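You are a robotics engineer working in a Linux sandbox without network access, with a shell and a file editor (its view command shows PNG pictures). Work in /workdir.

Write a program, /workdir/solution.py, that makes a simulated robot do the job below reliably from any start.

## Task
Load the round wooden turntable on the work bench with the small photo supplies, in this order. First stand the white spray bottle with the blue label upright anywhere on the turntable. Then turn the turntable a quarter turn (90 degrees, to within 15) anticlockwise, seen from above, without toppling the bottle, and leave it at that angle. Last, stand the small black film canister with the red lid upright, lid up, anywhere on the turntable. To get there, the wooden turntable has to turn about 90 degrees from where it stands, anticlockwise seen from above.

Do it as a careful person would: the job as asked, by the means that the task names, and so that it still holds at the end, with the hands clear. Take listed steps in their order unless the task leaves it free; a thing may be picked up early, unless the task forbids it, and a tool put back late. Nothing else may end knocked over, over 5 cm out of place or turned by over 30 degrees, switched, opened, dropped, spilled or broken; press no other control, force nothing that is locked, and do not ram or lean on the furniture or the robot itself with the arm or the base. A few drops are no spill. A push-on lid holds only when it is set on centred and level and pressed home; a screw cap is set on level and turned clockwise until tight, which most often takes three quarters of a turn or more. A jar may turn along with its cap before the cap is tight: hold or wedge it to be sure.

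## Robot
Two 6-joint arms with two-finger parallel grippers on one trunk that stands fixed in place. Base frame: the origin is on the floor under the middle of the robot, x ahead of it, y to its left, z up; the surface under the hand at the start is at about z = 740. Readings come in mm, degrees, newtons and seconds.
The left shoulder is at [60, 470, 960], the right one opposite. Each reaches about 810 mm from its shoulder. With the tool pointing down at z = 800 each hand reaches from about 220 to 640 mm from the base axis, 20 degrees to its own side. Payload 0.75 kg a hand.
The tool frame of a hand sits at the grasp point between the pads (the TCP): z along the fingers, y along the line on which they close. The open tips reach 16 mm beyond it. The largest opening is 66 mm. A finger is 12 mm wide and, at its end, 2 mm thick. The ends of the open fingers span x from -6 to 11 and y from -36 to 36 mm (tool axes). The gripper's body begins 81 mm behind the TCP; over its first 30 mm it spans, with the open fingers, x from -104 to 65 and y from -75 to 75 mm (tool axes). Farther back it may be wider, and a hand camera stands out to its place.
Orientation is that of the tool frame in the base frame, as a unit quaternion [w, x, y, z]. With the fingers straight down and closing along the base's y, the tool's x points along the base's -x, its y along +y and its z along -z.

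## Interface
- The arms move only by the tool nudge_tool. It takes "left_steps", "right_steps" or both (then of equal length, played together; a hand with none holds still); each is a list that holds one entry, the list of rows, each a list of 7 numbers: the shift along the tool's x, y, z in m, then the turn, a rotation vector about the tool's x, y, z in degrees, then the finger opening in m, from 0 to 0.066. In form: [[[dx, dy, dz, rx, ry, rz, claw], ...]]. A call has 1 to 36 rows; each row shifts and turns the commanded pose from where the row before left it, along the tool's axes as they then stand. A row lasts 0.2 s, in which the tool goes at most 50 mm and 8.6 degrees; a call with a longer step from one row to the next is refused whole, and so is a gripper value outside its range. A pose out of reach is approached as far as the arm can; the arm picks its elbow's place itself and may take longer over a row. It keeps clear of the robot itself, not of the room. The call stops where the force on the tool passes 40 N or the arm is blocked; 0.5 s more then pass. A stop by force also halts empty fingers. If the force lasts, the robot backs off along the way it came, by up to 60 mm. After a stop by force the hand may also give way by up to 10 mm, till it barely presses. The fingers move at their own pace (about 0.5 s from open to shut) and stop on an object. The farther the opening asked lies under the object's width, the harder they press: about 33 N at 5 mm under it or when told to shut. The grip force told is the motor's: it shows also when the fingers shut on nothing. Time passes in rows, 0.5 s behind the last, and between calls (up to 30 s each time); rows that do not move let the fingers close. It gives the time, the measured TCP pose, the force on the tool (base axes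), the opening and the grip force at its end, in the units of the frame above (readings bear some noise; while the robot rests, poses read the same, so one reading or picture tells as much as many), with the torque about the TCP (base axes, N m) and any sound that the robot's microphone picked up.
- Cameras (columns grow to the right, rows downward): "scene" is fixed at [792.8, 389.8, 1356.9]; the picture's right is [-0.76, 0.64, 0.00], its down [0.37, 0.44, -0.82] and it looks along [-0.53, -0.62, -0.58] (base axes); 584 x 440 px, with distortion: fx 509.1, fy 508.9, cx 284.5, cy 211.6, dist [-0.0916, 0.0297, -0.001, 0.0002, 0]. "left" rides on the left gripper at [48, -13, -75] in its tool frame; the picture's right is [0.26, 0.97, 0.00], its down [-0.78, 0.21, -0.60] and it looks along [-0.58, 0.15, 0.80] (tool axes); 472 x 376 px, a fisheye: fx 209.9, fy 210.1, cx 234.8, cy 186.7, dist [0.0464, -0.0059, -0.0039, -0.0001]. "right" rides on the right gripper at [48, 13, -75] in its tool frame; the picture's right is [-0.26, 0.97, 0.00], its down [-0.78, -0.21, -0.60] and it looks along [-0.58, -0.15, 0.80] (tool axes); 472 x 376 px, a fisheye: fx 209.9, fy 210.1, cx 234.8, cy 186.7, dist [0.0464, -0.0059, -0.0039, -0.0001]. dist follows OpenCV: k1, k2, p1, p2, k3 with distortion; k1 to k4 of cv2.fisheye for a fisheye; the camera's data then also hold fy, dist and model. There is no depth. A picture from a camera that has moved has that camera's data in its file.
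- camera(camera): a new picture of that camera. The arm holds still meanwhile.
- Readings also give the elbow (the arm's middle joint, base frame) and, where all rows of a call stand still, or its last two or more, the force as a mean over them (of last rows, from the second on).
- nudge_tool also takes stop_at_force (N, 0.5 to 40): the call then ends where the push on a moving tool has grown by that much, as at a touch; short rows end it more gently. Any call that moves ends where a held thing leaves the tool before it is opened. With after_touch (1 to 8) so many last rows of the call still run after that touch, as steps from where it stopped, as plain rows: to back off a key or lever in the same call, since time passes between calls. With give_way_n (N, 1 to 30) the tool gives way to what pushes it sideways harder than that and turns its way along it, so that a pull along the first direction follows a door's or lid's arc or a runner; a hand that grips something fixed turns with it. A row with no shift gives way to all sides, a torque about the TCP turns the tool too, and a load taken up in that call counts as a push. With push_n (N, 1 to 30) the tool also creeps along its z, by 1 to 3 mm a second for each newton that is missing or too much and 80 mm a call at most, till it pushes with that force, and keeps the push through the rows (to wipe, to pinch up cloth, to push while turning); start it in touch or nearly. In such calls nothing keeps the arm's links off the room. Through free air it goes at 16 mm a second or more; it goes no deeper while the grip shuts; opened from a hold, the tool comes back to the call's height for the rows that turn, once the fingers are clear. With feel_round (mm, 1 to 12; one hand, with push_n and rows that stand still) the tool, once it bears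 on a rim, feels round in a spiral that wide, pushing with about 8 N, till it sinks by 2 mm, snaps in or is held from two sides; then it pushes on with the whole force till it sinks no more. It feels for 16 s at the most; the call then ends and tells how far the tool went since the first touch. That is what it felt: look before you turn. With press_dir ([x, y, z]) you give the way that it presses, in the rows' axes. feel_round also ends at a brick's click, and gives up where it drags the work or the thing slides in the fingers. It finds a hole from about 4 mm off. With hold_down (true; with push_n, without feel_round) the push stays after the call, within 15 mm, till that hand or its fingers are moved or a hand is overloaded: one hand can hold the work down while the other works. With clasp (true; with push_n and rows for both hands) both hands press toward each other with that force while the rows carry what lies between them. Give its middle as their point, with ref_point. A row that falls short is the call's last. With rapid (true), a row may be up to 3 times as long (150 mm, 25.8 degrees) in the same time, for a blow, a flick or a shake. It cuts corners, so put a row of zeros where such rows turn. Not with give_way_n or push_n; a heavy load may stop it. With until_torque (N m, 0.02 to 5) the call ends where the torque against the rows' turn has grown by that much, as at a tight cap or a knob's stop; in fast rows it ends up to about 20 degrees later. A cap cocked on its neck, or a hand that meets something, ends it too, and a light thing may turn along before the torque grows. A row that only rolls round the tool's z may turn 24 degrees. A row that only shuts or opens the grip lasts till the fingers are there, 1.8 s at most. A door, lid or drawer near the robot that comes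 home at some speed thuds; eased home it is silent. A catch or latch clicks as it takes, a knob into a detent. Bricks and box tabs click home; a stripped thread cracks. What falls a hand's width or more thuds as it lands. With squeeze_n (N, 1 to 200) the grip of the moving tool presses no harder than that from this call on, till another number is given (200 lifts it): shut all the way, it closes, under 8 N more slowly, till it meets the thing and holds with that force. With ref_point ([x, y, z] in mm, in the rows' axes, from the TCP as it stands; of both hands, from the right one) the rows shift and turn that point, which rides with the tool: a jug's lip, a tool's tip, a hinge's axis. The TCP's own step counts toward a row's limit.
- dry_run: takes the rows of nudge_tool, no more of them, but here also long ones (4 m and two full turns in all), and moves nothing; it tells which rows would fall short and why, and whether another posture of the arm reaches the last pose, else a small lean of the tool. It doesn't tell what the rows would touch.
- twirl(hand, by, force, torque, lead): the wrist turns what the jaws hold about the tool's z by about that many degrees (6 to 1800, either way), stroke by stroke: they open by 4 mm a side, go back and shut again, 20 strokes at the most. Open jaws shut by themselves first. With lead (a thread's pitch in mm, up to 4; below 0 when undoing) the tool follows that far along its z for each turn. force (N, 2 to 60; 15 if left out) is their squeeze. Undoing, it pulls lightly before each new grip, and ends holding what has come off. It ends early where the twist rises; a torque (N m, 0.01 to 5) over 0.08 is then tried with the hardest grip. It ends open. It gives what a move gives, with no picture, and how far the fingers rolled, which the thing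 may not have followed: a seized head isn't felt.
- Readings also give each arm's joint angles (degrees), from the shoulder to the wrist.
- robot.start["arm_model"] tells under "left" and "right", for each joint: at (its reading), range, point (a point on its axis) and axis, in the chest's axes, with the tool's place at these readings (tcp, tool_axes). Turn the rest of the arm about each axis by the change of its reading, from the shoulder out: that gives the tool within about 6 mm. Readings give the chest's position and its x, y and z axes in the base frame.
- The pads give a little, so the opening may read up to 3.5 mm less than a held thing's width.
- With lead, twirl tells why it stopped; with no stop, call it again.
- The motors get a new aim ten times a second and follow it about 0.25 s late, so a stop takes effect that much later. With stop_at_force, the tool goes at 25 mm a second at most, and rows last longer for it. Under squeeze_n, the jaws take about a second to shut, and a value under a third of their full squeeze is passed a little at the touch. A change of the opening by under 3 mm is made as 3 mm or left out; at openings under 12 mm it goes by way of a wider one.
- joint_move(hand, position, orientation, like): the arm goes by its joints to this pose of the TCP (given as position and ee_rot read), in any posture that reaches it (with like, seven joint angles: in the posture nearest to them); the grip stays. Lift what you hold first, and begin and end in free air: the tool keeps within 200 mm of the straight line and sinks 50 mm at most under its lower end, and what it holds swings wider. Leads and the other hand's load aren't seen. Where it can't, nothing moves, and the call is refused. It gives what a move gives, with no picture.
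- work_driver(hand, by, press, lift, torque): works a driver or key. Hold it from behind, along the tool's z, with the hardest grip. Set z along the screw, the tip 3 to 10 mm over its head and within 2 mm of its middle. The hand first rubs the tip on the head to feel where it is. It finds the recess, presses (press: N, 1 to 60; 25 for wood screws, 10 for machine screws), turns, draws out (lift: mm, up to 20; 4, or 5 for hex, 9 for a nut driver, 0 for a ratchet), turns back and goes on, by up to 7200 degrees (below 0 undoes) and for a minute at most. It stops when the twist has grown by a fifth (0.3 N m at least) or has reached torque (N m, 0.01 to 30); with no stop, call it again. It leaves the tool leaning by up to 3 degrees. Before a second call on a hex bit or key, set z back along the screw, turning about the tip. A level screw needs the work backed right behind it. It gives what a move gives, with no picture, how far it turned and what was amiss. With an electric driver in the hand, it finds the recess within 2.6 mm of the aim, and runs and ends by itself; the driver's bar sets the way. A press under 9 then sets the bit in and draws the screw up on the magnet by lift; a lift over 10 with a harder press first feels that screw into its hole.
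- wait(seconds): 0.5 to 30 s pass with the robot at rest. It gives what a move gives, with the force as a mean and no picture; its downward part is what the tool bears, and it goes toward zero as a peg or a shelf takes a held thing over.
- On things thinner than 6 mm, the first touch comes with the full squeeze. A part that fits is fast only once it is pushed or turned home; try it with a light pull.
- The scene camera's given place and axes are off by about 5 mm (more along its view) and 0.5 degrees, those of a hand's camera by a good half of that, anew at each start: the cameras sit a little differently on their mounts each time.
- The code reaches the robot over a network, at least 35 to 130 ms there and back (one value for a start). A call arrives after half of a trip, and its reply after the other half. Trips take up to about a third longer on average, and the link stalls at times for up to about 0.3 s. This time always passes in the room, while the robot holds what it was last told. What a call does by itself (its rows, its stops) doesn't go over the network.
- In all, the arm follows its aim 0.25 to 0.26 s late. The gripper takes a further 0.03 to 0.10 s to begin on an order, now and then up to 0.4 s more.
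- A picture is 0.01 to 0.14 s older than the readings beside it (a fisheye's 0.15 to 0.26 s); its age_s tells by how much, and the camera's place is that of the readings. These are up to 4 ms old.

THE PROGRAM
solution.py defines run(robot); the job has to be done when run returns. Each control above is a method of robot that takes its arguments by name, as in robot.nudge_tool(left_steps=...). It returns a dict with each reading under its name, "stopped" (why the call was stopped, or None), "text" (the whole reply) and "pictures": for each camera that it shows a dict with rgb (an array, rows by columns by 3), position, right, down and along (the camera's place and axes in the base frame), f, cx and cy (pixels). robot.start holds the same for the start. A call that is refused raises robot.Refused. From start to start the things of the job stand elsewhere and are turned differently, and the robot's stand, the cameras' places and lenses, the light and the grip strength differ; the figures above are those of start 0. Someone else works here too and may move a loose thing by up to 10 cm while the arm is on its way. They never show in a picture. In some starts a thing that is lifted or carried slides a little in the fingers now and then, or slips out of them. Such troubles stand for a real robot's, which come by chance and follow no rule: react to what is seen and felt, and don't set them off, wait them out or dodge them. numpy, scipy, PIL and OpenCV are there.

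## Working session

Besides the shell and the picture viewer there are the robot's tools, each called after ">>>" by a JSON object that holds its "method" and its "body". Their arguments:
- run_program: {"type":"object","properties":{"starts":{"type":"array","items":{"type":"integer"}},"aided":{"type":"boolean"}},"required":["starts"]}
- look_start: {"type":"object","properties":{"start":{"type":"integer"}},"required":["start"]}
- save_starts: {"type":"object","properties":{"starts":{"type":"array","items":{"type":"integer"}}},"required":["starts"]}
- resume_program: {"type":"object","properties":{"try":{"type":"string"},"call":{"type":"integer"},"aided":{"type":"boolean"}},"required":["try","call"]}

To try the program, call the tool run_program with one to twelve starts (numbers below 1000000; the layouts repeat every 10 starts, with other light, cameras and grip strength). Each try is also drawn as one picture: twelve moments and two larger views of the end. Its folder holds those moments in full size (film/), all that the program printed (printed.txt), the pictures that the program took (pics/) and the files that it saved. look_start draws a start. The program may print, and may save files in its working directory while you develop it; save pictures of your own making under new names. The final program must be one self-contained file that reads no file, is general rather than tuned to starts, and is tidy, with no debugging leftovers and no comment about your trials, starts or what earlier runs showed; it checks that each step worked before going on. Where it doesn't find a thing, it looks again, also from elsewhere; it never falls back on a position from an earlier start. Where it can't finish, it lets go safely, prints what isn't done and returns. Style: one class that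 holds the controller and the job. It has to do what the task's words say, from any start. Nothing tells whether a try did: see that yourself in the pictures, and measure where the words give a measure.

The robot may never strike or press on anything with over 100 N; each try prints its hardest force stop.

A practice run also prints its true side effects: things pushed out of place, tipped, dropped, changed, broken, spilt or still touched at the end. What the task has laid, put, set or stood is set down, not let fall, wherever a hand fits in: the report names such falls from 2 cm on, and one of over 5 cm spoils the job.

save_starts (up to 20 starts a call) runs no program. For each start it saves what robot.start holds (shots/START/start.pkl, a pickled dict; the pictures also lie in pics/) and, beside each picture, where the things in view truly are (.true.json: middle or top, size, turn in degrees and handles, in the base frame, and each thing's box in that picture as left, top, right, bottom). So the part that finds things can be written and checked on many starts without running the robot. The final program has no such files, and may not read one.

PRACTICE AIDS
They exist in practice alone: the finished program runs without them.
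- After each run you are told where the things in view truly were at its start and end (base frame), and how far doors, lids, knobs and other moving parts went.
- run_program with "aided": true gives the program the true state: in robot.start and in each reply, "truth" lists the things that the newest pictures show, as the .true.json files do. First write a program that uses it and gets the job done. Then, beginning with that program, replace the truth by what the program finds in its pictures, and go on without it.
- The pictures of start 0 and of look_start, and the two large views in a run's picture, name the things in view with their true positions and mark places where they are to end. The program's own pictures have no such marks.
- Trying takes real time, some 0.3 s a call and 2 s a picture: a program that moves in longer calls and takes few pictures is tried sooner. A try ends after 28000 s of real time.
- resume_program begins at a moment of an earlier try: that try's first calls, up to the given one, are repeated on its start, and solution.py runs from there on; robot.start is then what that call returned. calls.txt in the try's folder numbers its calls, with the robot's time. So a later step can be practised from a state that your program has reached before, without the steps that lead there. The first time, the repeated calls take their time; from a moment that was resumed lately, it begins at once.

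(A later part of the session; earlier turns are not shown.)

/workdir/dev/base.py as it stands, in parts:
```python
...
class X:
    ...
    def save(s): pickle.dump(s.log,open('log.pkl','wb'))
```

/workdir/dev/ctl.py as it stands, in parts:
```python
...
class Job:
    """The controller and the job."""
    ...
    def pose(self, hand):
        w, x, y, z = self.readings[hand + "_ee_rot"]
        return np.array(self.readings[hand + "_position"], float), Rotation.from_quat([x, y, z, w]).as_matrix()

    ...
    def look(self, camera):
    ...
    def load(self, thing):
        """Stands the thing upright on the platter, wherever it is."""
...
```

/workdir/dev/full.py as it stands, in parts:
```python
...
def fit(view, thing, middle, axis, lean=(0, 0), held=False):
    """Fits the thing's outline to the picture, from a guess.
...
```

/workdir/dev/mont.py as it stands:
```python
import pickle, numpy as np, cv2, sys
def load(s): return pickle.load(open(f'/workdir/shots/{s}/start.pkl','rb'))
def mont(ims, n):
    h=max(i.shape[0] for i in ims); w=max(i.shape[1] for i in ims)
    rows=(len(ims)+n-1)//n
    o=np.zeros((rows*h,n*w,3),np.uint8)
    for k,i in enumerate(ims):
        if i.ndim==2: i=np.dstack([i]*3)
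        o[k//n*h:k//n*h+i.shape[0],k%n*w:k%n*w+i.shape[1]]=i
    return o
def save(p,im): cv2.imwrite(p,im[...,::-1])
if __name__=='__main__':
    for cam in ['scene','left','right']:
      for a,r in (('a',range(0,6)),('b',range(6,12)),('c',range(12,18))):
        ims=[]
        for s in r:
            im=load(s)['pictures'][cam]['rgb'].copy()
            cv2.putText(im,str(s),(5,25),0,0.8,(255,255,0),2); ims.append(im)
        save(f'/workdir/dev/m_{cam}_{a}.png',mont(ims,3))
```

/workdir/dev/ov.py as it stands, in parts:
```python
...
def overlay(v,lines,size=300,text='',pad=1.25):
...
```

```bash
cd /workdir && cat dev/logwrap.py dev/quiet.py dev/build.sh dev/show.sh dev/summ.py dev/pk.py; ls runs | tail -20; python3 dev/summ.py 009
```

```text
_run = run


def run(robot):
    import pickle, traceback
    log = [("start", robot.start, {})]

    def brief(r):
        out = []
        for t in r.get("truth") or []:
            if t["name"] in ("lens cleaner spray", "film canister"):
                out.append(f"{t['name'][0].upper().replace('L','B').replace('F','C')}{[int(v) for v in t['centre']]}/{t['tilt']}")
            if t["name"] == "wooden turntable":
                out.append(f"T{t['now']}")
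        return " ".join(out)

    class Proxy:
        start = {k: v for k, v in robot.start.items() if k != "truth"}
        Refused = robot.Refused

        def __getattr__(self, name):
            def call(**k):
                try:
                    r = getattr(robot, name)(**k)
                except robot.Refused as e:
                    print("  # REFUSED", name, str(e)[:200]); raise
                log.append((name, r, k))
                if name == "camera":
                    print(f"  #{len(log)-1} cam {k['camera']} {brief(r)}")
                elif name == "dry_run":
                    print(f"  #{len(log)-1} dry {r['text'][:150]!r}")
                else:
                    h = k.get("hand") or ("left" if "left_steps" in k else "right")
                    n = len(k[h + "_steps"][0]) if h + "_steps" in k else 0
                    print(f"  #{len(log)-1} {name[:5]} {h[0]} n={n} t={r['clock']} {r[h+'_position']} F{[round(v) for v in r[h+'_ft_force']]} op {r[h+'_opening']}/{round(r[h+'_grip_force'])} j{[round(v) for v in r[h+'_joint angles'][4:]]}"
                          + (f" STOP {r['stopped']}" if r["stopped"] else "") + "".join(f" {a}={b}" for a, b in r.items() if "sound" in a or "heard" in a))
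                return {a: b for a, b in r.items() if a != "truth"}
            return call

    try:
        _run(Proxy())
    finally:
        pickle.dump(log, open("log.pkl", "wb"))


_run2 = run


def run(robot):
    import contextlib, traceback
    with open("out.txt", "w") as f, contextlib.redirect_stdout(f):
        try:
            _run2(robot)
        except Exception:
            print(traceback.format_exc())
            raise
cd /workdir; cat dev/vis.py dev/ctl.py > dev/full.py; cat dev/full.py dev/logwrap.py dev/quiet.py > solution.py; python3 -c "import solution"
# usage: show.sh RUN from to
awk -v a=$2 -v b=$3 '/^  #[0-9]/{n=substr($1,2)+0} n>=a&&n<=b' /workdir/runs/$1/out.txt | sed 's/nudge //; s/, / /g; s/  */ /g; s/film canister/C/; s/spray bottle/B/; s/ t=[0-9.]*//' | cut -c1-125
import sys,glob,re
for d in sorted(glob.glob(f'/workdir/runs/{sys.argv[1]}*/out.txt')):
    L=open(d).read().splitlines(); o=[]
    for l in L:
        w=l.split()
        if not w: continue
        if l.startswith('  #'):
            if 'STOP' in l: o.append(f'\n    !!{w[0]} '+l[l.index('STOP'):][:130]+'\n   ')
            if 'heard' in l: o.append(f'!!{w[0]} '+l[l.index('heard'):])
            if 'REFUSED' in l: o.append(l)
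        elif w[0]=='inspect': o.append('i'+w[3]+('' if '1.]' in l.split('[')[2] else 'L'))
        elif w[0]=='sighting': o.append('s'+w[3])
        elif w[0]=='in_hand': o.append('h'+w[1])
        elif w[0]=='platter_in': o.append('p'+w[1])
        elif w[0]=='angle': o.append(f'A{w[2]}({w[1]})')
        elif w[0]=='plan': o.append('\n   ['+' '.join(w[1:])+']')
        elif w[0]=='stroke': o.append('stroke')
        elif w[0]=='platter': o.append('P'+w[1])
        else: o.append(l)
    print(d.split('/')[-2],' '.join(o))
# usage: pk.py cols scale RUN:n,n,n RUN:n ...
import sys; sys.path.insert(0,'/workdir/dev')
from mont import *
ims=[]; sc=float(sys.argv[2])
for a in sys.argv[3:]:
    d,ns=a.split(':'); log=pickle.load(open(f'/workdir/runs/{d}/log.pkl','rb'))
    for part in ns.split(','):
        lo,hi=(part.split('-')+[part])[:2]
        for n in range(int(lo),int(hi)+1):
            for c,p in log[n][1]['pictures'].items():
                im=cv2.resize(p['rgb'],(int(472*sc),int(376*sc)),interpolation=cv2.INTER_AREA); im=(255*(im/255.)**0.8).astype(np.uint8)
                cv2.putText(im,f'{d[9:]}#{n}',(3,14),0,0.45,(255,255,0),1); ims.append(im)
save('/workdir/dev/z.png',mont(ims,int(sys.argv[1])))
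002_start5
007_start0
007_start3
007_start4
008_start7
009_start0
009_start1
009_start2
009_start3
009_start6
009_start7
009_start8
009_start9
009_start0 P0.65 s0.77 
   [right 35 0 74 66.0 54 1.3] i0.78 i0.79 i0.63 h0.34 h0.47 h0.46 i0.72 p0.68 A0.0(0.79) p0.71 stroke p0.69 A78.5(0.78) p0.84 stroke p0.68 A89.0(0.78) s0.87 
   [right -15 0 34 66.0 26 4.8] i0.93 i0.93 i0.93 h0.57 h0.57 h0.48 i0.78 p0.45 A88.5(0.44) Done.
009_start1 P0.65 s0.83 
   [right 35 0 74 66.0 38 1.3] i0.73 i0.65 i0.59 h0.38 h0.41 h0.38 i0.83 p0.66 A0.0(0.86) p0.72 stroke p0.66 A80.0(0.81) p0.77 stroke p0.64 A88.5(0.81) s0.8 
   [right 20 0 34 66.0 27 1.6] i0.76 i0.83 i0.82 h0.56 h0.65 h0.63 i0.72 p0.63 A90.0(0.8) Done.
009_start2 P0.75 s0.72 
   [left 30 0 74 66.0 67 0.1] i0.81 i0.8 i0.72 h0.49 h0.48 h0.52 i0.82 p0.76 A0.0(0.8) p0.74 stroke p0.75 A85.5(0.69) s0.83 
   [right 30 0 34 66.0 27 1.1] i0.92 i0.92 i0.92 h0.62 h0.63 h0.6 i0.82 p0.75 A85.5(0.63) Done.
009_start3 P0.69 s0.58 
   [left 30 0 74 66.0 55 0.0] i0.65 i0.64 i0.58 h0.21 
    !!#15 STOP stopped in row 7 (left hand): the held thing left the tool; the commanded pose is now the measured one
    i0.65 s0.6 
   [left 30 0 74 66.0 56 0.0] i0.66 i0.66 i0.57 h0.29 h0.29 h0.3 i0.76 p0.68 A-1.0(0.77) p0.72 stroke p0.65 A79.0(0.64) p0.78 stroke p0.65 A87.5(0.62) s0.74 
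   [right 45 -30 52 50.0 6 15.9] i0.57 i0.56 i0.51 i0.45L h0.3 h0.78 h0.8 i0.82 p0.67 A87.5(0.6) Done.
009_start6 P0.81 s0.76 
   [right 40 0 74 66.0 57 1.7] i0.61 i0.55 i0.4 i0.63L s0.76 s0.65 s0.64 s0.66 s0.63 s0.78 s0.77 s0.76 s0.76 s0.76 
   [right 30 0 74 66.0 37 0.8] i0.75 
   [right 35 0 74 66.0 61 1.3] i0.79 i0.74 i0.61 h0.34 h0.19 
    !!#38 STOP stopped in row 3 (right hand): the force on the tool passed its limit at 40 N (the readings are from after the stop); the com
    h0.28 
    !!#57 STOP stopped in row 3 (right hand): the force on the tool passed its limit at 40 N (the readings are from after the stop); the com
    i0.35 i0.54L s0.77 
   [right 35 0 74 66.0 65 1.3] i0.75 i0.67 i0.63 h0.21 h0.19 h0.16 
    !!#100 STOP stopped in row 1 (right hand): the force on the tool passed its limit at 40 N (the readings are from after the stop); the com
    i0.61 p0.73 A-16.0(0.81) p0.81 stroke p0.75 A83.5(0.78) p0.8 stroke p0.61 A90.0(0.76) s0.85 
   [right 25 0 34 66.0 27 0.9] i0.88 i0.9 i0.88 h0.87 h0.89 h0.77 i0.07 i0.66L s0.77 
   [right 45 0 34 66.0 20 2.0] i0.21 i0.65L i0.15 i0.7L i0.13 i0.69L h0.44 h0.56 h0.57 i0.71 p0.61 A90.0(0.68) Done.
009_start7 P0.52 s0.64 
   [left 30 0 74 66.0 67 0.0] i0.79 i0.81 i0.57 h0.23 h0.33 h0.46 i0.76 p0.53 A0.0(0.7) p0.73 stroke p0.54 A82.0(0.52) p0.79 stroke p0.55 A89.0(0.54) s0.79 
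   [right 30 40 34 66.0 23 3.0] i0.68 
   [right 25 60 34 66.0 12 8.0] i0.71 
   [right 30 40 34 66.0 20 3.4] i0.69 i0.76 
   [right 30 40 34 66.0 22 3.2] i0.69 i0.76 i0.76 h0.52 h0.57 h0.57 i0.7 p0.58 A89.0(0.47) Done.
009_start8 P0.7 s0.78 
   [left 30 0 74 66.0 67 0.4] i0.79 i0.75 i0.61 h0.27 h0.34 h0.38 i0.83 p0.65 A0.0(0.7) p0.72 stroke p0.71 A84.0(0.68) p0.82 stroke p0.66 A88.5(0.69) s0.87 
   [right 30 0 34 66.0 27 1.2] i0.91 
   [right 30 0 34 66.0 24 1.1] i0.91 i0.9 i0.91 h0.62 h0.63 h0.52 i0.74 p0.68 A89.0(0.61) Done.
009_start9 P0.82 s0.53 
   [left 35 0 74 66.0 64 0.3] i0.8 i0.77 i0.66 h0.27 h0.43 h0.45 i0.78 p0.81 A0.0(0.75) p0.74 stroke p0.77 A80.0(0.64) p0.8 stroke p0.79 A87.5(0.64) s0.81 
   [right 50 30 34 50.0 21 5.6] i0.9 i0.9 i0.88 h0.7 h0.69 h0.69 i0.83 p0.79 A87.0(0.64) Done.
```

```bash
cd /workdir && sh dev/show.sh 009_start6 25 62; echo ....; sh dev/show.sh 009_start6 85 105
```

```text
 #25 r n=2 [551.7 -104.5 933.3] F[-16 -13 -1] op 65.9/0 j[0 40 0]
 #26 cam right B[613 -49 801]/0 T-0.0 C[363 -505 765]/0
inspect B 0.79 [618.9 -42.3 808.5] [ 0. -0. 1.] [-0.6 -1.3]
 #27 r n=5 [583.2 -71.5 876.9] F[-20 -16 0] op 65.9/0 j[0 39 0]
 #28 cam right B[613 -49 801]/0 T-0.0 C[363 -505 765]/0
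inspect B 0.74 [619.8 -48.7 809.4] [-0. 0. 1.] [-0.6 -1.1]
 #29 r n=3 [599.3 -62.4 843.8] F[-21 -16 2] op 65.9/0 j[0 39 0]
 #30 cam right B[613 -49 801]/0 T-0.0 C[363 -505 765]/0
inspect B 0.61 [621.2 -48.1 809.8] [-0. 0. 1.] [-0.1 -2.1]
 #31 r n=6 [621.9 -47.0 810.9] F[-30 -21 3] op 65.9/0 j[0 44 0]
 #32 cam right B[613 -49 801]/0 T-0.0 C[363 -505 765]/0
 #33 r n=1 [623.1 -47.8 811.1] F[-3 -2 5] op 37.1/30 j[0 44 0]
 #34 cam right B[613 -48 801]/1 T-0.0 C[363 -505 765]/0
in_hand 0.34 [ 3.9 3.5 -5.9] [-0.55 -0. -0.84]
 #35 r n=6 [618.5 -51.3 832.2] F[-4 -2 -11] op 37.1/30 j[0 52 0]
 #36 r n=4 [620.2 -50.5 868.4] F[0 1 -10] op 37.1/30 j[0 58 0]
 #37 cam right B[610 -52 859]/2 T-0.0 C[363 -505 765]/0
in_hand 0.19 [-5.2 4.2 13.4] [-0.57 -0.01 -0.82]
 #38 r n=15 [620.5 -53.1 878.0] F[-29 -21 -4] op 37.1/30 j[0 57 0] STOP stopped in row 3 (right hand): the force on the tool 
 #39 cam right B[610 -54 867]/2 T-0.0 C[363 -505 765]/0
in_hand 0.28 [-2.2 2.5 -1. ] [-0.55 -0.02 -0.84]
 #40 r n=7 [619.4 -52.1 855.0] F[6 4 4] op 37.1/29 j[0 53 0]
 #41 r n=1 [619.9 -51.6 854.8] F[7 4 5] op 37.1/30 j[0 52 0]
 #42 r n=1 [619.9 -51.7 850.1] F[-1 -1 5] op 37.1/30 j[0 52 0]
 #43 r n=1 [620.2 -51.3 848.3] F[4 3 5] op 37.1/30 j[0 52 0]
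 #44 r n=1 [619.9 -51.4 844.3] F[-5 -4 3] op 37.1/30 j[0 52 0]
 #45 r n=1 [620.6 -51.0 842.3] F[1 -1 4] op 37.1/30 j[0 51 0]
 #46 r n=1 [620.9 -50.6 839.8] F[4 2 5] op 37.1/30 j[0 51 0]
 #47 r n=1 [620.7 -50.6 836.6] F[7 7 3] op 37.1/30 j[0 50 0]
 #48 r n=1 [620.2 -51.1 833.0] F[2 2 4] op 37.1/30 j[0 50 0]
 #49 r n=1 [619.2 -51.8 826.2] F[-17 -12 3] op 37.1/30 j[0 50 0]
 #50 r n=1 [620.5 -50.9 826.3] F[2 2 4] op 37.1/30 j[0 49 0]
 #51 r n=1 [620.7 -50.7 824.4] F[4 4 5] op 37.1/30 j[0 49 0]
 #52 r n=1 [620.7 -50.7 821.3] F[4 2 4] op 37.1/30 j[0 48 0]
 #53 r n=1 [620.3 -50.9 818.6] F[6 6 5] op 37.1/30 j[0 48 0]
 #54 r n=2 [619.3 -51.7 817.6] F[-16 -12 0] op 37.1/30 j[0 48 0]
 #55 r n=1 [619.4 -52.0 817.3] F[18 12 2] op 65.9/0 j[0 48 0]
 #56 r n=3 [617.9 -53.2 815.9] F[14 8 -4] op 65.9/0 j[0 49 0]
 #57 r n=10 [613.3 -56.6 818.9] F[-28 -21 2] op 65.9/0 j[0 48 0] STOP stopped in row 3 (right hand): the force on the tool pa
 #58 cam right B[607 -55 801]/0 T-0.0 C[363 -505 765]/0
inspect B 0.35 [625.6 -43.1 808.7] [-0. 0. 1.] [ 1.1 -2.6]
inspect B 0.54 [651.8 -15.9 757.3] [0.7 0.7 0. ] [-0.5 2.4]
 #59 r n=7 [612.1 -57.9 934.3] F[-7 -6 -1] op 65.9/0 j[0 72 0]
 #60 r n=21 [340.9 -470.3 966.3] F[12 1 0] op 65.9/0 j[1 49 -2]
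 #61 cam scene B[607 -55 801]/0 T-0.0 C[363 -505 765]/0
sighting B 0.77 [613. -39. 811.] [-0. -0. 1.]
plan right 35 0 74 66.0 65 1.3
 #62 r n=18 [541.3 -95.9 941.4] F[-16 -14 -3] op 65.9/0 j[0 39 0]
....
 #85 r n=1 [471.9 -248.7 849.1] F[4 2 5] op 37.1/30 j[3 8 -3]
 #86 r n=1 [472.7 -248.5 848.2] F[-2 -2 9] op 37.1/30 j[3 7 -3]
 #87 r n=1 [473.9 -247.8 847.8] F[2 2 9] op 37.1/30 j[3 6 -3]
 #88 r n=1 [475.5 -247.1 847.0] F[1 -1 13] op 37.1/30 j[3 6 -3]
 #89 r n=1 [476.6 -246.5 847.1] F[-2 -2 16] op 37.1/30 j[3 5 -3]
 #90 r n=1 [477.7 -246.0 847.3] F[-5 -5 18] op 37.1/30 j[3 4 -3]
 #91 r n=1 [478.5 -245.8 847.5] F[-6 -5 20] op 37.1/30 j[3 4 -3]
 #92 r n=1 [479.9 -245.2 847.7] F[-6 -3 23] op 37.1/30 j[3 3 -4]
 #93 r n=1 [481.6 -244.5 847.6] F[-8 -4 25] op 37.0/29 j[4 3 -5]
 #94 r n=1 [482.9 -243.8 847.6] F[-10 -7 28] op 37.0/30 j[5 2 -5]
 #95 r n=1 [484.3 -243.6 847.5] F[-12 -9 30] op 37.0/30 j[5 2 -6]
 #96 r n=1 [486.1 -243.0 848.0] F[-10 -9 32] op 37.0/29 j[6 1 -6]
 #97 r n=1 [487.2 -242.6 847.7] F[-12 -9 34] op 37.0/29 j[7 0 -7]
 #98 r n=1 [488.3 -242.3 847.9] F[-12 -10 36] op 37.0/29 j[7 0 -8]
 #99 r n=1 [489.6 -241.8 847.9] F[-11 -10 37] op 37.0/29 j[7 -1 -8]
 #100 r n=1 [490.6 -241.3 847.7] F[-3 0 -2] op 37.0/29 j[6 -1 -6] STOP stopped in row 1 (right hand): the force on the tool p
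 #101 r n=2 [489.1 -241.6 847.8] F[1 2 -6] op 37.0/30 j[8 0 -8]
 #102 r n=1 [488.8 -241.9 847.7] F[-2 -1 -1] op 65.9/0 j[7 0 -7]
 #103 r n=3 [486.3 -244.7 852.3] F[-1 0 -10] op 65.9/0 j[1 2 -1]
 #104 r n=10 [408.9 -284.5 965.5] F[12 6 -4] op 65.9/0 j[-2 18 2]
 #105 cam right B[474 -245 834]/0 T-15.8 C[363 -505 765]/0
inspect B 0.61 [ 474.5 -249.7 843.3] [-0. 0. 1.] [-1. -0.2]
```

```bash
cd /workdir && grep -n "plan right 25 0 34" runs/009_start6/out.txt; awk '/plan right 25 0 34/{f=1} f' runs/009_start6/out.txt | sed 's/nudge //; s/, / /g; s/  */ /g; s/film canister/C/; s/spray bottle/B/; s/ t=[0-9.]*//' | cut -c1-130 | head -42; echo; awk '/plan right 30 40 34/{f=1} f' runs/009_start7/out.txt | sed 's/nudge //; s/, / /g; s/  */ /g; s/film canister/C/; s/spray bottle/B/; s/ t=[0-9.]*//' | cut -c1-130 | head -32
```

```text
190:plan right 25 0 34 66.0 27 0.9
plan right 25 0 34 66.0 27 0.9
 #142 r n=3 [322.6 -337.1 995.0] F[1 -1 -10] op 65.9/0 j[0 56 0]
 #143 r n=7 [302.8 -484.5 998.6] F[11 2 7] op 65.9/0 j[1 55 -1]
 #144 r n=5 [303.0 -484.4 914.1] F[1 1 9] op 65.9/0 j[1 33 -1]
 #145 cam right B[459 -274 834]/0 T90.5 C[363 -505 765]/0
inspect C 0.88 [ 364.4 -502.7 761. ] [-0. 0. 1.] [-0.6 0.4]
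 #146 r n=6 [333.4 -498.2 845.5] F[2 0 8] op 65.9/0 j[4 11 -4]
 #147 cam right B[459 -274 834]/0 T90.5 C[363 -505 765]/0
inspect C 0.9 [ 368.1 -505.8 762.1] [-0. 0. 1.] [-0.5 -0.7]
 #148 r n=3 [349.6 -503.0 808.2] F[-10 -1 6] op 65.9/0 j[18 2 -18]
 #149 cam right B[459 -274 834]/0 T90.5 C[363 -505 765]/0
inspect C 0.88 [ 368.5 -505.8 763.9] [ 0. -0. 1.] [-0.7 -0.6]
 #150 r n=6 [352.1 -503.7 803.9] F[-10 0 5] op 65.9/0 j[22 1 -21]
 #151 cam right B[459 -274 834]/0 T90.5 C[363 -505 765]/0
 #152 r n=1 [353.0 -503.8 804.0] F[-10 2 0] op 32.1/30 j[22 1 -22]
 #153 cam right B[459 -274 834]/0 T90.5 C[363 -504 765]/1
in_hand 0.87 [ 3.3 1.4 42.2] [-0.46 0.01 -0.89]
 #154 r n=10 [349.6 -502.7 889.2] F[1 2 -12] op 32.1/30 j[0 26 0]
 #155 cam right B[459 -274 834]/0 T90.5 C[359 -504 850]/2
in_hand 0.89 [ 3.5 1.5 41.7] [-0.44 0.01 -0.9 ]
 #156 r n=12 [351.1 -313.3 897.5] F[-8 -5 0] op 32.1/30 j[-3 27 4]
 #157 cam right B[459 -274 834]/0 T90.5 C[359 -305 858]/2
in_hand 0.77 [ 3.1 2.6 42.4] [-0.44 0.01 -0.9 ]
 #158 r n=13 [356.9 -308.4 850.9] F[2 2 9] op 32.1/30 j[-4 14 6]
 #159 r n=2 [354.5 -310.4 849.4] F[3 3 -6] op 32.1/30 j[-4 15 5]
 #160 r n=1 [354.6 -310.4 849.5] F[3 4 1] op 65.9/0 j[-4 15 5]
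 #161 r n=3 [349.9 -313.7 855.4] F[-1 -1 -12] op 65.9/0 j[-3 18 5]
 #162 r n=10 [300.6 -339.6 982.0] F[1 0 -11] op 65.9/0 j[-2 49 4]
 #163 cam right B[459 -274 834]/0 T90.5 C[377 -324 789]/88
inspect C 0.07 [ 475.8 -302. 798.2] [-0. -0. 1.] [-2.4 -0.3]
inspect C 0.66 [ 387.1 -319.4 786.1] [ 0.5 -0.8 -0. ] [ 0.8 -3.1]
 #164 r n=2 [300.8 -339.0 1023.4] F[1 2 -10] op 65.9/0 j[-2 58 3]
 #165 r n=6 [321.9 -466.7 1057.7] F[-4 2 -9] op 65.9/0 j[0 70 0]
 #166 cam scene B[459 -274 834]/0 T90.5 C[377 -324 789]/88
sighting C 0.77 [ 378. -311. 790.] [ 0.5 -0.8 0. ]
plan right 45 0 34 66.0 20 2.0
 #167 r n=28 [423.4 -405.6 1032.6] F[-18 3 -5] op 65.9/0 j[35 109 53]
 #168 r n=5 [425.4 -404.9 957.4] F[4 -1 6] op 65.9/0 j[34 98 45]
 #169 cam right B[459 -274 834]/0 T90.5 C[377 -324 789]/88
inspect C 0.21 [ 291.6 -427.1 766.9] [-0. -0. 1.] [-0.9 -1.7]
inspect C 0.65 [ 380. -315.8 789.1] [ 0.5 -0.8 0. ] [ 0.2 -0.2]
 #170 r n=6 [400.4 -367.6 887.3] F[4 -2 5] op 65.9/0 j[33 87 38]

plan right 30 40 34 66.0 23 3.0
 #66 l n=2 [387.3 211.1 987.7] F[1 0 -8] op 0.0/26 j[0 56 0]
 #67 l n=11 [341.9 469.8 1028.8] F[12 0 3] op 0.0/26 j[1 63 -1]
 #68 r n=18 [512.5 -176.8 1004.6] F[-17 -6 -4] op 66.1/0 j[26 67 -61]
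 #69 r n=5 [515.2 -174.2 912.4] F[3 0 6] op 66.1/0 j[31 53 -70]
 #70 cam right B[525 108 834]/0 T88.7 C[530 -97 765]/0
inspect C 0.68 [552.5 -77. 760.7] [-0. -0. 1.] [ 2.4 -5.5]
plan right 25 60 34 66.0 12 8.0
 #71 r n=7 [563.0 -140.6 909.1] F[-26 -13 -3] op 66.1/0 j[25 80 -76]
 #72 cam right B[525 108 834]/0 T88.7 C[530 -97 765]/0
inspect C 0.71 [533.2 -97.8 763.1] [-0. -0. 1.] [-3.1 -0.5]
plan right 30 40 34 66.0 20 3.4
 #73 r n=7 [515.7 -170.9 887.2] F[18 9 -3] op 66.1/0 j[31 54 -70]
 #74 cam right B[525 108 834]/0 T88.7 C[530 -97 765]/0
inspect C 0.69 [550.6 -82.6 762.8] [0. 0. 1.] [ 1.7 -5.9]
 #75 r n=6 [540.9 -121.5 844.8] F[-16 -10 3] op 66.1/0 j[31 52 -69]
 #76 cam right B[525 108 834]/0 T88.7 C[530 -97 765]/0
inspect C 0.76 [533.7 -99.3 765.9] [0. 0. 1.] [-2.9 -0.4]
 #77 r n=3 [541.0 -121.9 847.1] F[-12 -6 -2] op 66.1/0 j[30 53 -68]
 #78 r n=5 [536.5 -150.4 889.1] F[19 10 -4] op 66.1/0 j[30 57 -67]
plan right 30 40 34 66.0 22 3.2
 #79 r n=1 [517.0 -171.7 890.7] F[19 8 -3] op 66.1/0 j[31 54 -69]
 #80 cam right B[525 108 834]/0 T88.7 C[530 -97 765]/0
inspect C 0.69 [546.1 -84.4 762.2] [-0. -0. 1.] [ 1.7 -5. ]
 #81 r n=6 [537.6 -122.8 845.2] F[-4 -3 3] op 66.1/0 j[31 51 -69]
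 #82 cam right B[525 108 834]/0 T88.7 C[530 -97 765]/0
inspect C 0.76 [534.7 -97.5 767. ] [ 0. -0. 1.] [-2.7 0.1]
 #83 r n=3 [533.5 -115.7 819.3] F[3 1 5] op 66.1/0 j[33 48 -72]
 #84 cam right B[525 108 834]/0 T88.7 C[530 -97 765]/0
inspect C 0.76 [533.5 -97.9 765.3] [-0. -0. 1.] [-1.9 -0.6]
 #85 r n=8 [531.3 -98.4 769.3] F[-17 -10 4] op 66.1/0 j[34 45 -74]
 #86 r n=1 [532.1 -96.9 771.4] F[-17 -10 3] op 66.1/0 j[34 46 -74]
```

```bash
cd /workdir && python3 - <<'E'
import json,glob,pickle
for s in range(10):
    d={}
    for f in glob.glob(f'shots/{s}/pics/*.true.json'):
        j=json.load(open(f))
        j=j if isinstance(j,list) else j.get('things',j)
        for t in j: d[t['name']]=t
    print(s,'; '.join(f"{n} {[int(v) for v in (t.get('centre') or t.get('top'))[:2]]} {[int(v) for v in t['size']] if n not in ('lens cleaner spray','film canister','wooden turntable') else ''}" for n,t in d.items()))
log=pickle.load(open('runs/009_start6/log.pkl','rb'))
print(log[150][1]['text'][:700]); print(log[150][1].keys())
print(log[60][1]['text'][:300])
print(log[0][1]['arm_model']['right'])
E
```

```text
Traceback (most recent call last):
  File "<stdin>", line 8, in <module>
  File "<stdin>", line 8, in <genexpr>
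KeyError: 'size'
```

```bash
cd /workdir && head -c 1200 shots/4/pics/000_scene.true.json | tr -d ' \n'; echo; python3 - <<'E'
import json,glob,pickle
for s in range(10):
    d={}
    for f in glob.glob(f'shots/{s}/pics/*.true.json')+glob.glob(f'shots/?{s}/pics/*.true.json'):
        j=json.load(open(f))
        j=j if isinstance(j,list) else j.get('things',j)
        for t in j: d.setdefault(t['name'],t)
    print(s,'; '.join(f"{n} {[int(v) for v in (t.get('centre') or t.get('top'))[:3]]}" for n,t in d.items()))
log=pickle.load(open('runs/009_start6/log.pkl','rb'))
print(log[150][1]['text'][:700]); print(log[150][1].keys())
print(log[60][1]['text'][:300])
print(log[0][1]['arm_model']['right'])
E
```

```text
{"time_s":0.0,"things":[{"name":"lenscleanerspray","centre":[628.0,420.0,801.0],"size":[40.0,40.0,122.0],"yaw":126.0,"tilt":0,"foot_top_z":[740.0,862.0],"box":[188,311,214,366]},{"name":"turntableplatter","top":[525.0,50.0,773.0],"size":[300.0,300.0],"yaw":-90.0},{"name":"woodenturntable","centre":[525.0,50.0,763.0],"handles":[[360.0,50.0,763.0]],"moves":"turns","axis":[0.0,0.0,1.0],"pivot":[525.0,50.0,751.0],"now":-0.0,"shut_open":[0.0,360.0],"box":[84,202,222,289]},{"name":"filmcanister","centre":[590.0,-200.0,765.0],"size":[31.0,31.0,49.0],"yaw":-90.0,"tilt":0,"foot_top_z":[740.0,789.0],"box":[82,202,97,218]},{"name":"filmcanisterlid","centre":[590.0,-200.0,791.0],"size":[34.0,34.0,3.0],"yaw":-90.0,"tilt":0,"foot_top_z":[789.0,792.0],"box":[81,197,94,205]},{"name":"dustbrush","centre":[500.0,500.0,756.0],"size":[173.0,31.0,31.0],"yaw":-90.0,"tilt":0,"foot_top_z":[740.0,771.0],"box":[243,309,312,375]}]}
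0 lens cleaner spray [661, -131, 801]; turntable platter [477, -265, 773]; wooden turntable [477, -265, 763]; film canister [261, -489, 765]; film canister lid [261, -489, 791]; wide-angle lens front cap [318, -646, 841]; wide-angle lens focus ring [318, -646, 804]; lens cleaner pump head [661, -131, 875]; wide-angle lens [318, -646, 792]; clear uv filter [488, -566, 743]; rear lens cap [318, -646, 747]; reportage lens front cap [334, -758, 829]; ultra-wide lens front cap [219, -742, 799]; reportage lens focus ring [334, -758, 799]; grey filter case lid [643, -558, 756]; ultra-wide lens focus ring [219, -742, 787]; reportage lens [334, -758, 786]; left cupboard door [610, -766, 990]; ultra-wide lens [219, -742, 771]
1 lens cleaner spray [655, -112, 801]; turntable platter [477, -194, 773]; wooden turntable [477, -195, 763]; film canister [327, -352, 765]; film canister lid [327, -352, 791]; wide-angle lens front cap [318, -576, 841]; clear uv filter [488, -495, 743]; wide-angle lens focus ring [318, -576, 804]; wide-angle lens [318, -576, 792]; lens cleaner pump head [655, -112, 875]; rear lens cap [318, -576, 747]; grey filter case lid [643, -487, 756]; left cupboard door [610, -695, 990]; grey filter case [643, -487, 747]; reportage lens front cap [334, -687, 829]; dark nd filter [580, -573, 743]; reportage lens focus ring [334, -687, 799]; reportage lens [334, -687, 786]; ultra-wide lens front cap [219, -672, 799]; ultra-wide lens focus ring [219, -672, 787]
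2 lens cleaner spray [592, 420, 801]; turntable platter [575, 150, 773]; wooden turntable [575, 150, 763]; film canister [580, -155, 765]; lens cleaner pump head [592, 420, 875]; film canister lid [580, -155, 791]; dust brush [550, 600, 756]; wide-angle lens front cap [732, -232, 841]; wide-angle lens focus ring [732, -232, 804]
3 lens cleaner spray [346, 307, 801]; turntable platter [548, -18, 773]; wooden turntable [548, -18, 763]; film canister [684, -147, 765]; lens cleaner pump head [346, 307, 875]; dust brush [212, 283, 756]; film canister lid [684, -147, 791]; lens cloth [542, 327, 743]; drying dish [375, 474, 761]
4 lens cleaner spray [628, 420, 801]; turntable platter [525, 50, 773]; wooden turntable [525, 50, 763]; film canister [590, -200, 765]; film canister lid [590, -200, 791]; dust brush [500, 500, 756]; lens cleaner pump head [628, 420, 875]; lens cloth [765, 298, 743]; drying dish [750, 520, 761]; wide-angle lens front cap [682, -332, 841]
5 lens cleaner spray [479, 327, 801]; turntable platter [525, 100, 773]; wooden turntable [525, 100, 763]; film canister [502, -150, 765]; lens cleaner pump head [479, 327, 875]; film canister lid [502, -150, 791]; wide-angle lens front cap [682, -282, 841]; dust brush [500, 550, 756]; lens cloth [765, 348, 743]; wide-angle lens focus ring [682, -282, 804]; wide-angle lens [682, -282, 792]
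6 lens cleaner spray [613, -49, 801]; turntable platter [477, -265, 773]; wooden turntable [477, -265, 763]; film canister [363, -505, 765]; film canister lid [363, -505, 791]; wide-angle lens front cap [318, -646, 841]; wide-angle lens focus ring [318, -646, 804]; wide-angle lens [318, -646, 792]; clear uv filter [488, -566, 743]; lens cleaner pump head [613, -49, 875]; left cupboard door [610, -766, 990]; rear lens cap [318, -646, 747]; reportage lens front cap [334, -758, 829]; grey filter case lid [643, -558, 756]; reportage lens focus ring [334, -758, 799]; reportage lens [334, -758, 786]; dark nd filter [580, -643, 743]; grey filter case [643, -558, 747]
7 lens cleaner spray [414, 458, 801]; turntable platter [525, 100, 773]; wooden turntable [525, 100, 763]; film canister [530, -97, 765]; lens cleaner pump head [414, 458, 875]; film canister lid [530, -97, 791]; dust brush [500, 550, 756]; wide-angle lens front cap [682, -282, 841]; wide-angle lens focus ring [682, -282, 804]; wide-angle lens [682, -282, 792]; lens cloth [765, 348, 743]; drying dish [750, 570, 761]
8 lens cleaner spray [621, 424, 801]; turntable platter [525, 50, 773]; wooden turntable [525, 50, 763]; film canister [633, -200, 765]; lens cleaner pump head [621, 424, 875]; dust brush [500, 500, 756]; film canister lid [633, -200, 791]; wide-angle lens front cap [682, -332, 841]; lens cloth [765, 298, 743]; wide-angle lens focus ring [682, -332, 804]
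9 lens cleaner spray [387, 157, 801]; turntable platter [548, -18, 773]; wooden turntable [548, -18, 763]; film canister [703, -165, 765]; lens cleaner pump head [387, 157, 875]; dust brush [212, 283, 756]; film canister lid [703, -165, 791]; lens cloth [542, 327, 743]; drying dish [375, 474, 761]
clock: 211.5
left_position: [339.4, 468.2, 1028.8]
left_ee_rot: [0.17, 0.001, 0.985, 0.004]
left_ft_force: [0.1, 0.4, 0.2]
left_torque: [-0.03, 0.0, -0.01]
left_opening: 65.9
left_grip_force: 0.0
left_joint angles: [0.9, -27.5, 0.0, 124.5, -0.9, 63.4, 1.1]
left_elbow: [-26.1, 470.9, 1253.9]
right_position: [352.1, -503.7, 803.9]
right_ee_rot: [0.215, 0.06, 0.975, -0.009]
right_ft_force: [-10.4, -0.5, 5.3]
right_torque: [0.17, 0.42, 0.11]
right_opening: 65.9
right_grip_force: 0.1
right_joint angles: [-6.9, 3.9, 0.0, 150.3, 21.6, 1.1, -21.4]
right_elbow: [138.8, -480.0, 1254.8]
right hand out of reach, approached as far as the arm can: row 2 (row 2: the arm can't take that pose from this postu
dict_keys(['stopped', 'text', 'clock', 'left_position', 'left_ee_rot', 'left_ft_force', 'left_torque', 'left_opening', 'left_grip_force', 'left_joint angles', 'left_elbow', 'right_position', 'right_ee_rot', 'right_ft_force', 'right_torque', 'right_opening', 'right_grip_force', 'right_joint angles', 'right_elbow', 'right hand out of reach, approached as far as the arm can', "right joints allow a turn about the tool's z of", 'chest position', 'chest axes', 'stops so far', 'truth', 'pictures'])
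clock: 100.2
left_position: [339.5, 468.1, 1029.0]
left_ee_rot: [0.171, 0.0, 0.985, 0.004]
left_ft_force: [-0.1, -0.4, -0.3]
left_torque: [-0.06, -0.07, 0.03]
left_opening: 65.9
left_grip_force: 0.0
left_joint angles: [0.9, -27.5, 0.0, 124.5, -0.9, 63.3, 1.1]
left_elbow: [-26.1, 470.9, 1253.9]
right
{'at': [23.27, -6.99, 0.0, 94.23, 0.04, 93.29, 23.13], 'range': [[-175.0, 175.0], [-104.0, 70.0], [0.0, 0.0], [2.0, 178.0], [-175.0, 175.0], [-105.0, 126.0], [-175.0, 175.0]], 'point': [[60.0, -470.0, -48.0], [60.0, -470.0, 0.0], [60.0, -470.0, 0.0], [80.8, -461.1, 305.0], [264.3, -382.2, 314.6], [356.1, -342.7, 319.4], [355.1, -343.0, 214.7]], 'axis': [[0.0, 0.0, 1.0], [-0.395, 0.9187, 0.0], [0.0, 0.0, 0.0], [-0.395, 0.9187, 0.0], [0.9176, 0.3946, 0.0481], [-0.395, 0.9187, 0.0006], [-0.0088, -0.0031, -1.0]], 'slides': [False, False, False, False, False, False, False], 'tcp': [354.4, -343.3, 119.7], 'tool_axes': [[-1.0, -0.0016, 0.008], [-0.0016, 1.0, -0.0031], [-0.008, -0.0031, -1.0]]}
```

```bash
cd /workdir && python3 - <<'E'
import pickle,glob
for d in sorted(glob.glob('runs/009*')):
    log=pickle.load(open(d+'/log.pkl','rb'))
    for i,(n,r,k) in enumerate(log):
        for a,b in r.items():
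            if 'reach' in a: print(d[5:],i,a[:10],str(b)[:520])
log=pickle.load(open('runs/009_start6/log.pkl','rb'))
print(log[150][1]["right joints allow a turn about the tool's z of"], '|', log[150][1]['stops so far'])
print(log[38][1]['stopped'])
print(log[57][1]['stopped'])
print(log[59][2], log[59][1]['right_position'])
E
```

```text
009_start0 92 right hand row 5 (row 5: the arm is stretched; short by 9.0 mm and 0.0 degrees)
009_start0 95 right hand row 1 (row 1: the arm is stretched; short by 17.0 mm and 0.0 degrees)
009_start3 52 right hand row 5 (row 5: the arm is stretched; short by 13.0 mm and 1.0 degrees)
009_start6 59 right hand row 5 (row 5: the arm is stretched; short by 25.0 mm and 0.0 degrees)
009_start6 150 right hand row 2 (row 2: the arm can't take that pose from this posture; short by 4.0 mm and 0.0 degrees)
009_start6 187 right hand row 5 (row 5: the arm can't take that pose from this posture; short by 9.0 mm and 0.0 degrees)
009_start6 190 right hand row 1 (row 1: the arm can't take that pose from this posture; short by 12.0 mm and 0.0 degrees)
009_start6 191 right hand row 2 (row 2: the arm can't take that pose from this posture; short by 10.0 mm and 2.0 degrees)
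009_start9 37 right hand row 5 (row 5: the arm is stretched; short by 10.0 mm and 1.0 degrees)
009_start9 75 right hand row 9 (row 9: joint 2 at its end (1 is at the shoulder); short by 3.0 mm and 0.0 degrees)
009_start9 83 right hand row 12 (row 12: the arm can't take that pose from this posture; short by 8.0 mm and 1.0 degrees)
[320.0, -200.0] | 3, the hardest at 40 N
stopped in row 3 (right hand): the force on the tool passed its limit at 40 N (the readings are from after the stop); the commanded pose is now the measured one
stopped in row 3 (right hand): the force on the tool passed its limit at 40 N (the readings are from after the stop); the commanded pose is now the measured one
{'right_steps': [[[-0.004596964848959893, -4.881729409919625e-05, -0.007699184669345443, 9.880768706447998e-15, 1.8264180535096044e-14, -7.224577468424357e-15, 0.066], [-0.012880409280468848, -0.0001367830184961854, -0.021572636059969088, 0.0, 0.0, 0.0, 0.066], [-0.01861273068612795, -0.00019765718854645634, -0.03117336230789721, 0.0, 0.0, 0.0, 0.066], [-0.020658572509237676, -0.000219382928298765, -0.034599821834546914, 0.0, 0.0, 0.0, 0.066], [-0.01861273068612795, -0.00019765718854645634, -0.03117336230789721, 0.0, 0.0, 0.0, 0.066], [-0.012880409280468848, -0.0001367830184961854, -0.021572636059969088, 0.0, 0.0, 0.0, 0.066], [-0.004596964848959825, -4.8817294099112505e-05, -0.007699184669345486, 0.0, 0.0, 0.0, 0.066]]]} [612.1, -57.9, 934.3]
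```

```bash
cd /workdir
cat dev/ov.py; grep -n "cam \|inspect\|in_hand" runs/009_start6/out.txt | head -12 | cut -c1-100; grep -n "cam " runs/009_start3/out.txt | head -6 | cut -c1-40; grep -n "cam " runs/009_start7/out.txt | head -8 | cut -c1-40
```

```text
import numpy as np, cv2
def overlay(v,lines,size=300,text='',pad=1.25):
    px=np.vstack([l.pixels for l in lines]); c=(px.min(0)+px.max(0))/2; w=max(np.ptp(px,axis=0).max()*pad,30); z=size/w
    M=np.array([[z,0,size/2-z*c[0]],[0,z,size/2-z*c[1]]])
    im=cv2.warpAffine(v.rgb,M,(size,size),flags=cv2.INTER_CUBIC)
    im=(255*(im/255.)**0.75).astype(np.uint8)
    for l,col in zip(lines,[(0,255,0),(255,0,255),(0,255,255)]):
        for p,n in zip(l.pixels,l.normals):
            a=(p-c)*z+size/2; cv2.line(im,tuple(np.round(a).astype(int)),tuple(np.round(a+3*n).astype(int)),col,1)
    cv2.putText(im,text,(2,12),0,0.42,(255,255,0),1)
    return im
1:  #1 cam scene B[613, -49, 801]/0 T-0.0 C[363, -505, 765]/0
3:  #2 cam scene B[613, -49, 801]/0 T-0.0 C[363, -505, 765]/0
9:  #6 cam right B[613, -49, 801]/0 T-0.0 C[363, -505, 765]/0
10:inspect spray bottle 0.61 [616.1 -51.8 802.2] [-0.  0.  1.] [-2.   1.8]
12:  #8 cam right B[613, -49, 801]/0 T-0.0 C[363, -505, 765]/0
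13:inspect spray bottle 0.55 [619.7 -50.8 805. ] [-0. -0.  1.] [-3.   3.3]
15:  #10 cam right B[613, -49, 801]/0 T-0.0 C[363, -505, 765]/0
16:inspect spray bottle 0.4 [623.4 -47.5 807.8] [-0.  0.  1.] [-2.7  2.5]
17:inspect spray bottle 0.63 [671.1  -6.5 758.9] [0.8 0.6 0. ] [ 2.  -2.1]
22:  #14 cam left B[613, -49, 801]/0 T-0.0 C[363, -505, 765]/0
25:  #15 cam scene B[613, -49, 801]/0 T-0.0 C[363, -505, 765]/0
30:  #18 cam right B[613, -49, 801]/0 T-0.0 C[363, -505, 765]/0
1:  #1 cam scene B[346, 307, 801]/0 T-0.
3:  #2 cam scene B[346, 307, 801]/0 T-0.
9:  #6 cam left B[346, 307, 801]/0 T-0.0
12:  #8 cam left B[346, 307, 801]/0 T-0.
15:  #10 cam left B[346, 307, 801]/0 T-0
18:  #12 cam left B[346, 307, 801]/0 T-0
1:  #1 cam scene B[414, 458, 801]/0 T-0.
3:  #2 cam scene B[414, 458, 801]/0 T-0.
10:  #7 cam left B[414, 458, 801]/0 T-0.
13:  #9 cam left B[414, 458, 801]/0 T-0.
16:  #11 cam left B[414, 458, 801]/0 T-0
19:  #13 cam left B[414, 458, 801]/0 T-0
21:  #15 cam left B[414, 457, 801]/0 T-0
24:  #17 cam left B[410, 456, 853]/1 T-0
```

```bash
cd /workdir && python3 dev/pk.py 3 0.8 009_start6:6-11,34,37,58 009_start3:10,14 009_start7:14-16
```

```text
(no output)
```

View /workdir/dev/z.png

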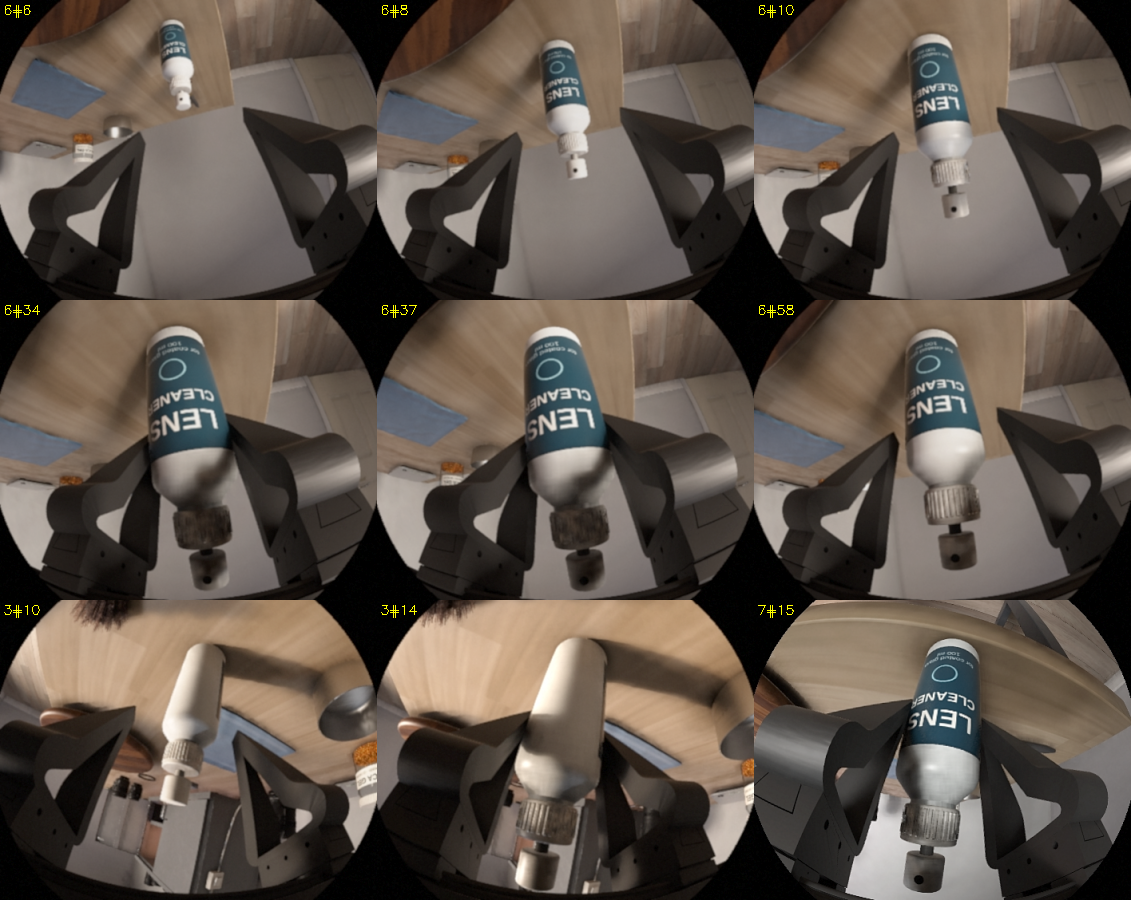

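```bash
cd /workdir && cat > dev/replay.py <<'E'
import sys,pickle,importlib; sys.path.insert(0,'/workdir/dev')
import numpy as np, full as F
from functools import lru_cache
@lru_cache(maxsize=3)
def getlog(run): return pickle.load(open(f'/workdir/runs/{run}/log.pkl','rb'))
class Fake:
    Refused=RuntimeError
    def __init__(s,log,n): s.start=log[0][1]; s.r=log[n][1]
    def camera(s,camera): return s.r
def truth(r,name):
    return next((t for t in r.get('truth') or [] if t['name']==name),None)
def at(run,n):
    """job, view, camera as at call n"""
    log=getlog(run); job=F.Job(Fake(log,n))
    for name,r,k in log[1:n]:
        if name!='camera': job.readings.update(r)
    job.aim={h:job.pose(h) for h in F.HANDS}
    t=next(t for _,r,_ in log for t in [truth(r,'wooden turntable')] if t)
    job.platter=np.array(t['centre'][:2]+[756.5])
    cam=log[n][2]['camera']
    return job,job.look(cam),cam
E
cat > dev/t7.py <<'E'
from replay import *; from ov import overlay; from mont import *
ims=[]
for run,n in [('009_start6',34),('009_start6',37),('009_start3',14),('009_start7',15),('009_start7',17),('009_start6',39)]:
    job,v,cam=at(run,n); p,a=job.pose(cam)
    f=F.fit(v,F.BOTTLE,p-3*F.UP,F.UP,held=True)
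    print(run,n,f.score.round(2),((f.middle-p)@a).round(1),f.axis.round(2))
    ims.append(overlay(v,[f.line],400,f'{run}#{n} {f.score:.2f}',1.1))
save('/workdir/dev/z.png',mont(ims,3))
E
export OMP_NUM_THREADS=1 OPENBLAS_NUM_THREADS=1; cd dev && python3 t7.py
```

```text
009_start6 34 0.3 [ 3.3 -0.  -4.5] [-0.02 -0.09  1.  ]
009_start6 37 0.19 [ 0.2 -2.  -0.7] [ 0.02 -0.07  1.  ]
009_start3 14 0.25 [ 3.7 -0.7 -2.1] [-0.07  0.    1.  ]
009_start7 15 0.19 [-8.2  0.9  4.9] [ 0.03 -0.    1.  ]
009_start7 17 0.19 [-2.5  1.7  4.4] [-0.05 -0.01  1.  ]
009_start6 39 0.23 [-2.5  6.8 18.7] [0.   0.07 1.  ]
```

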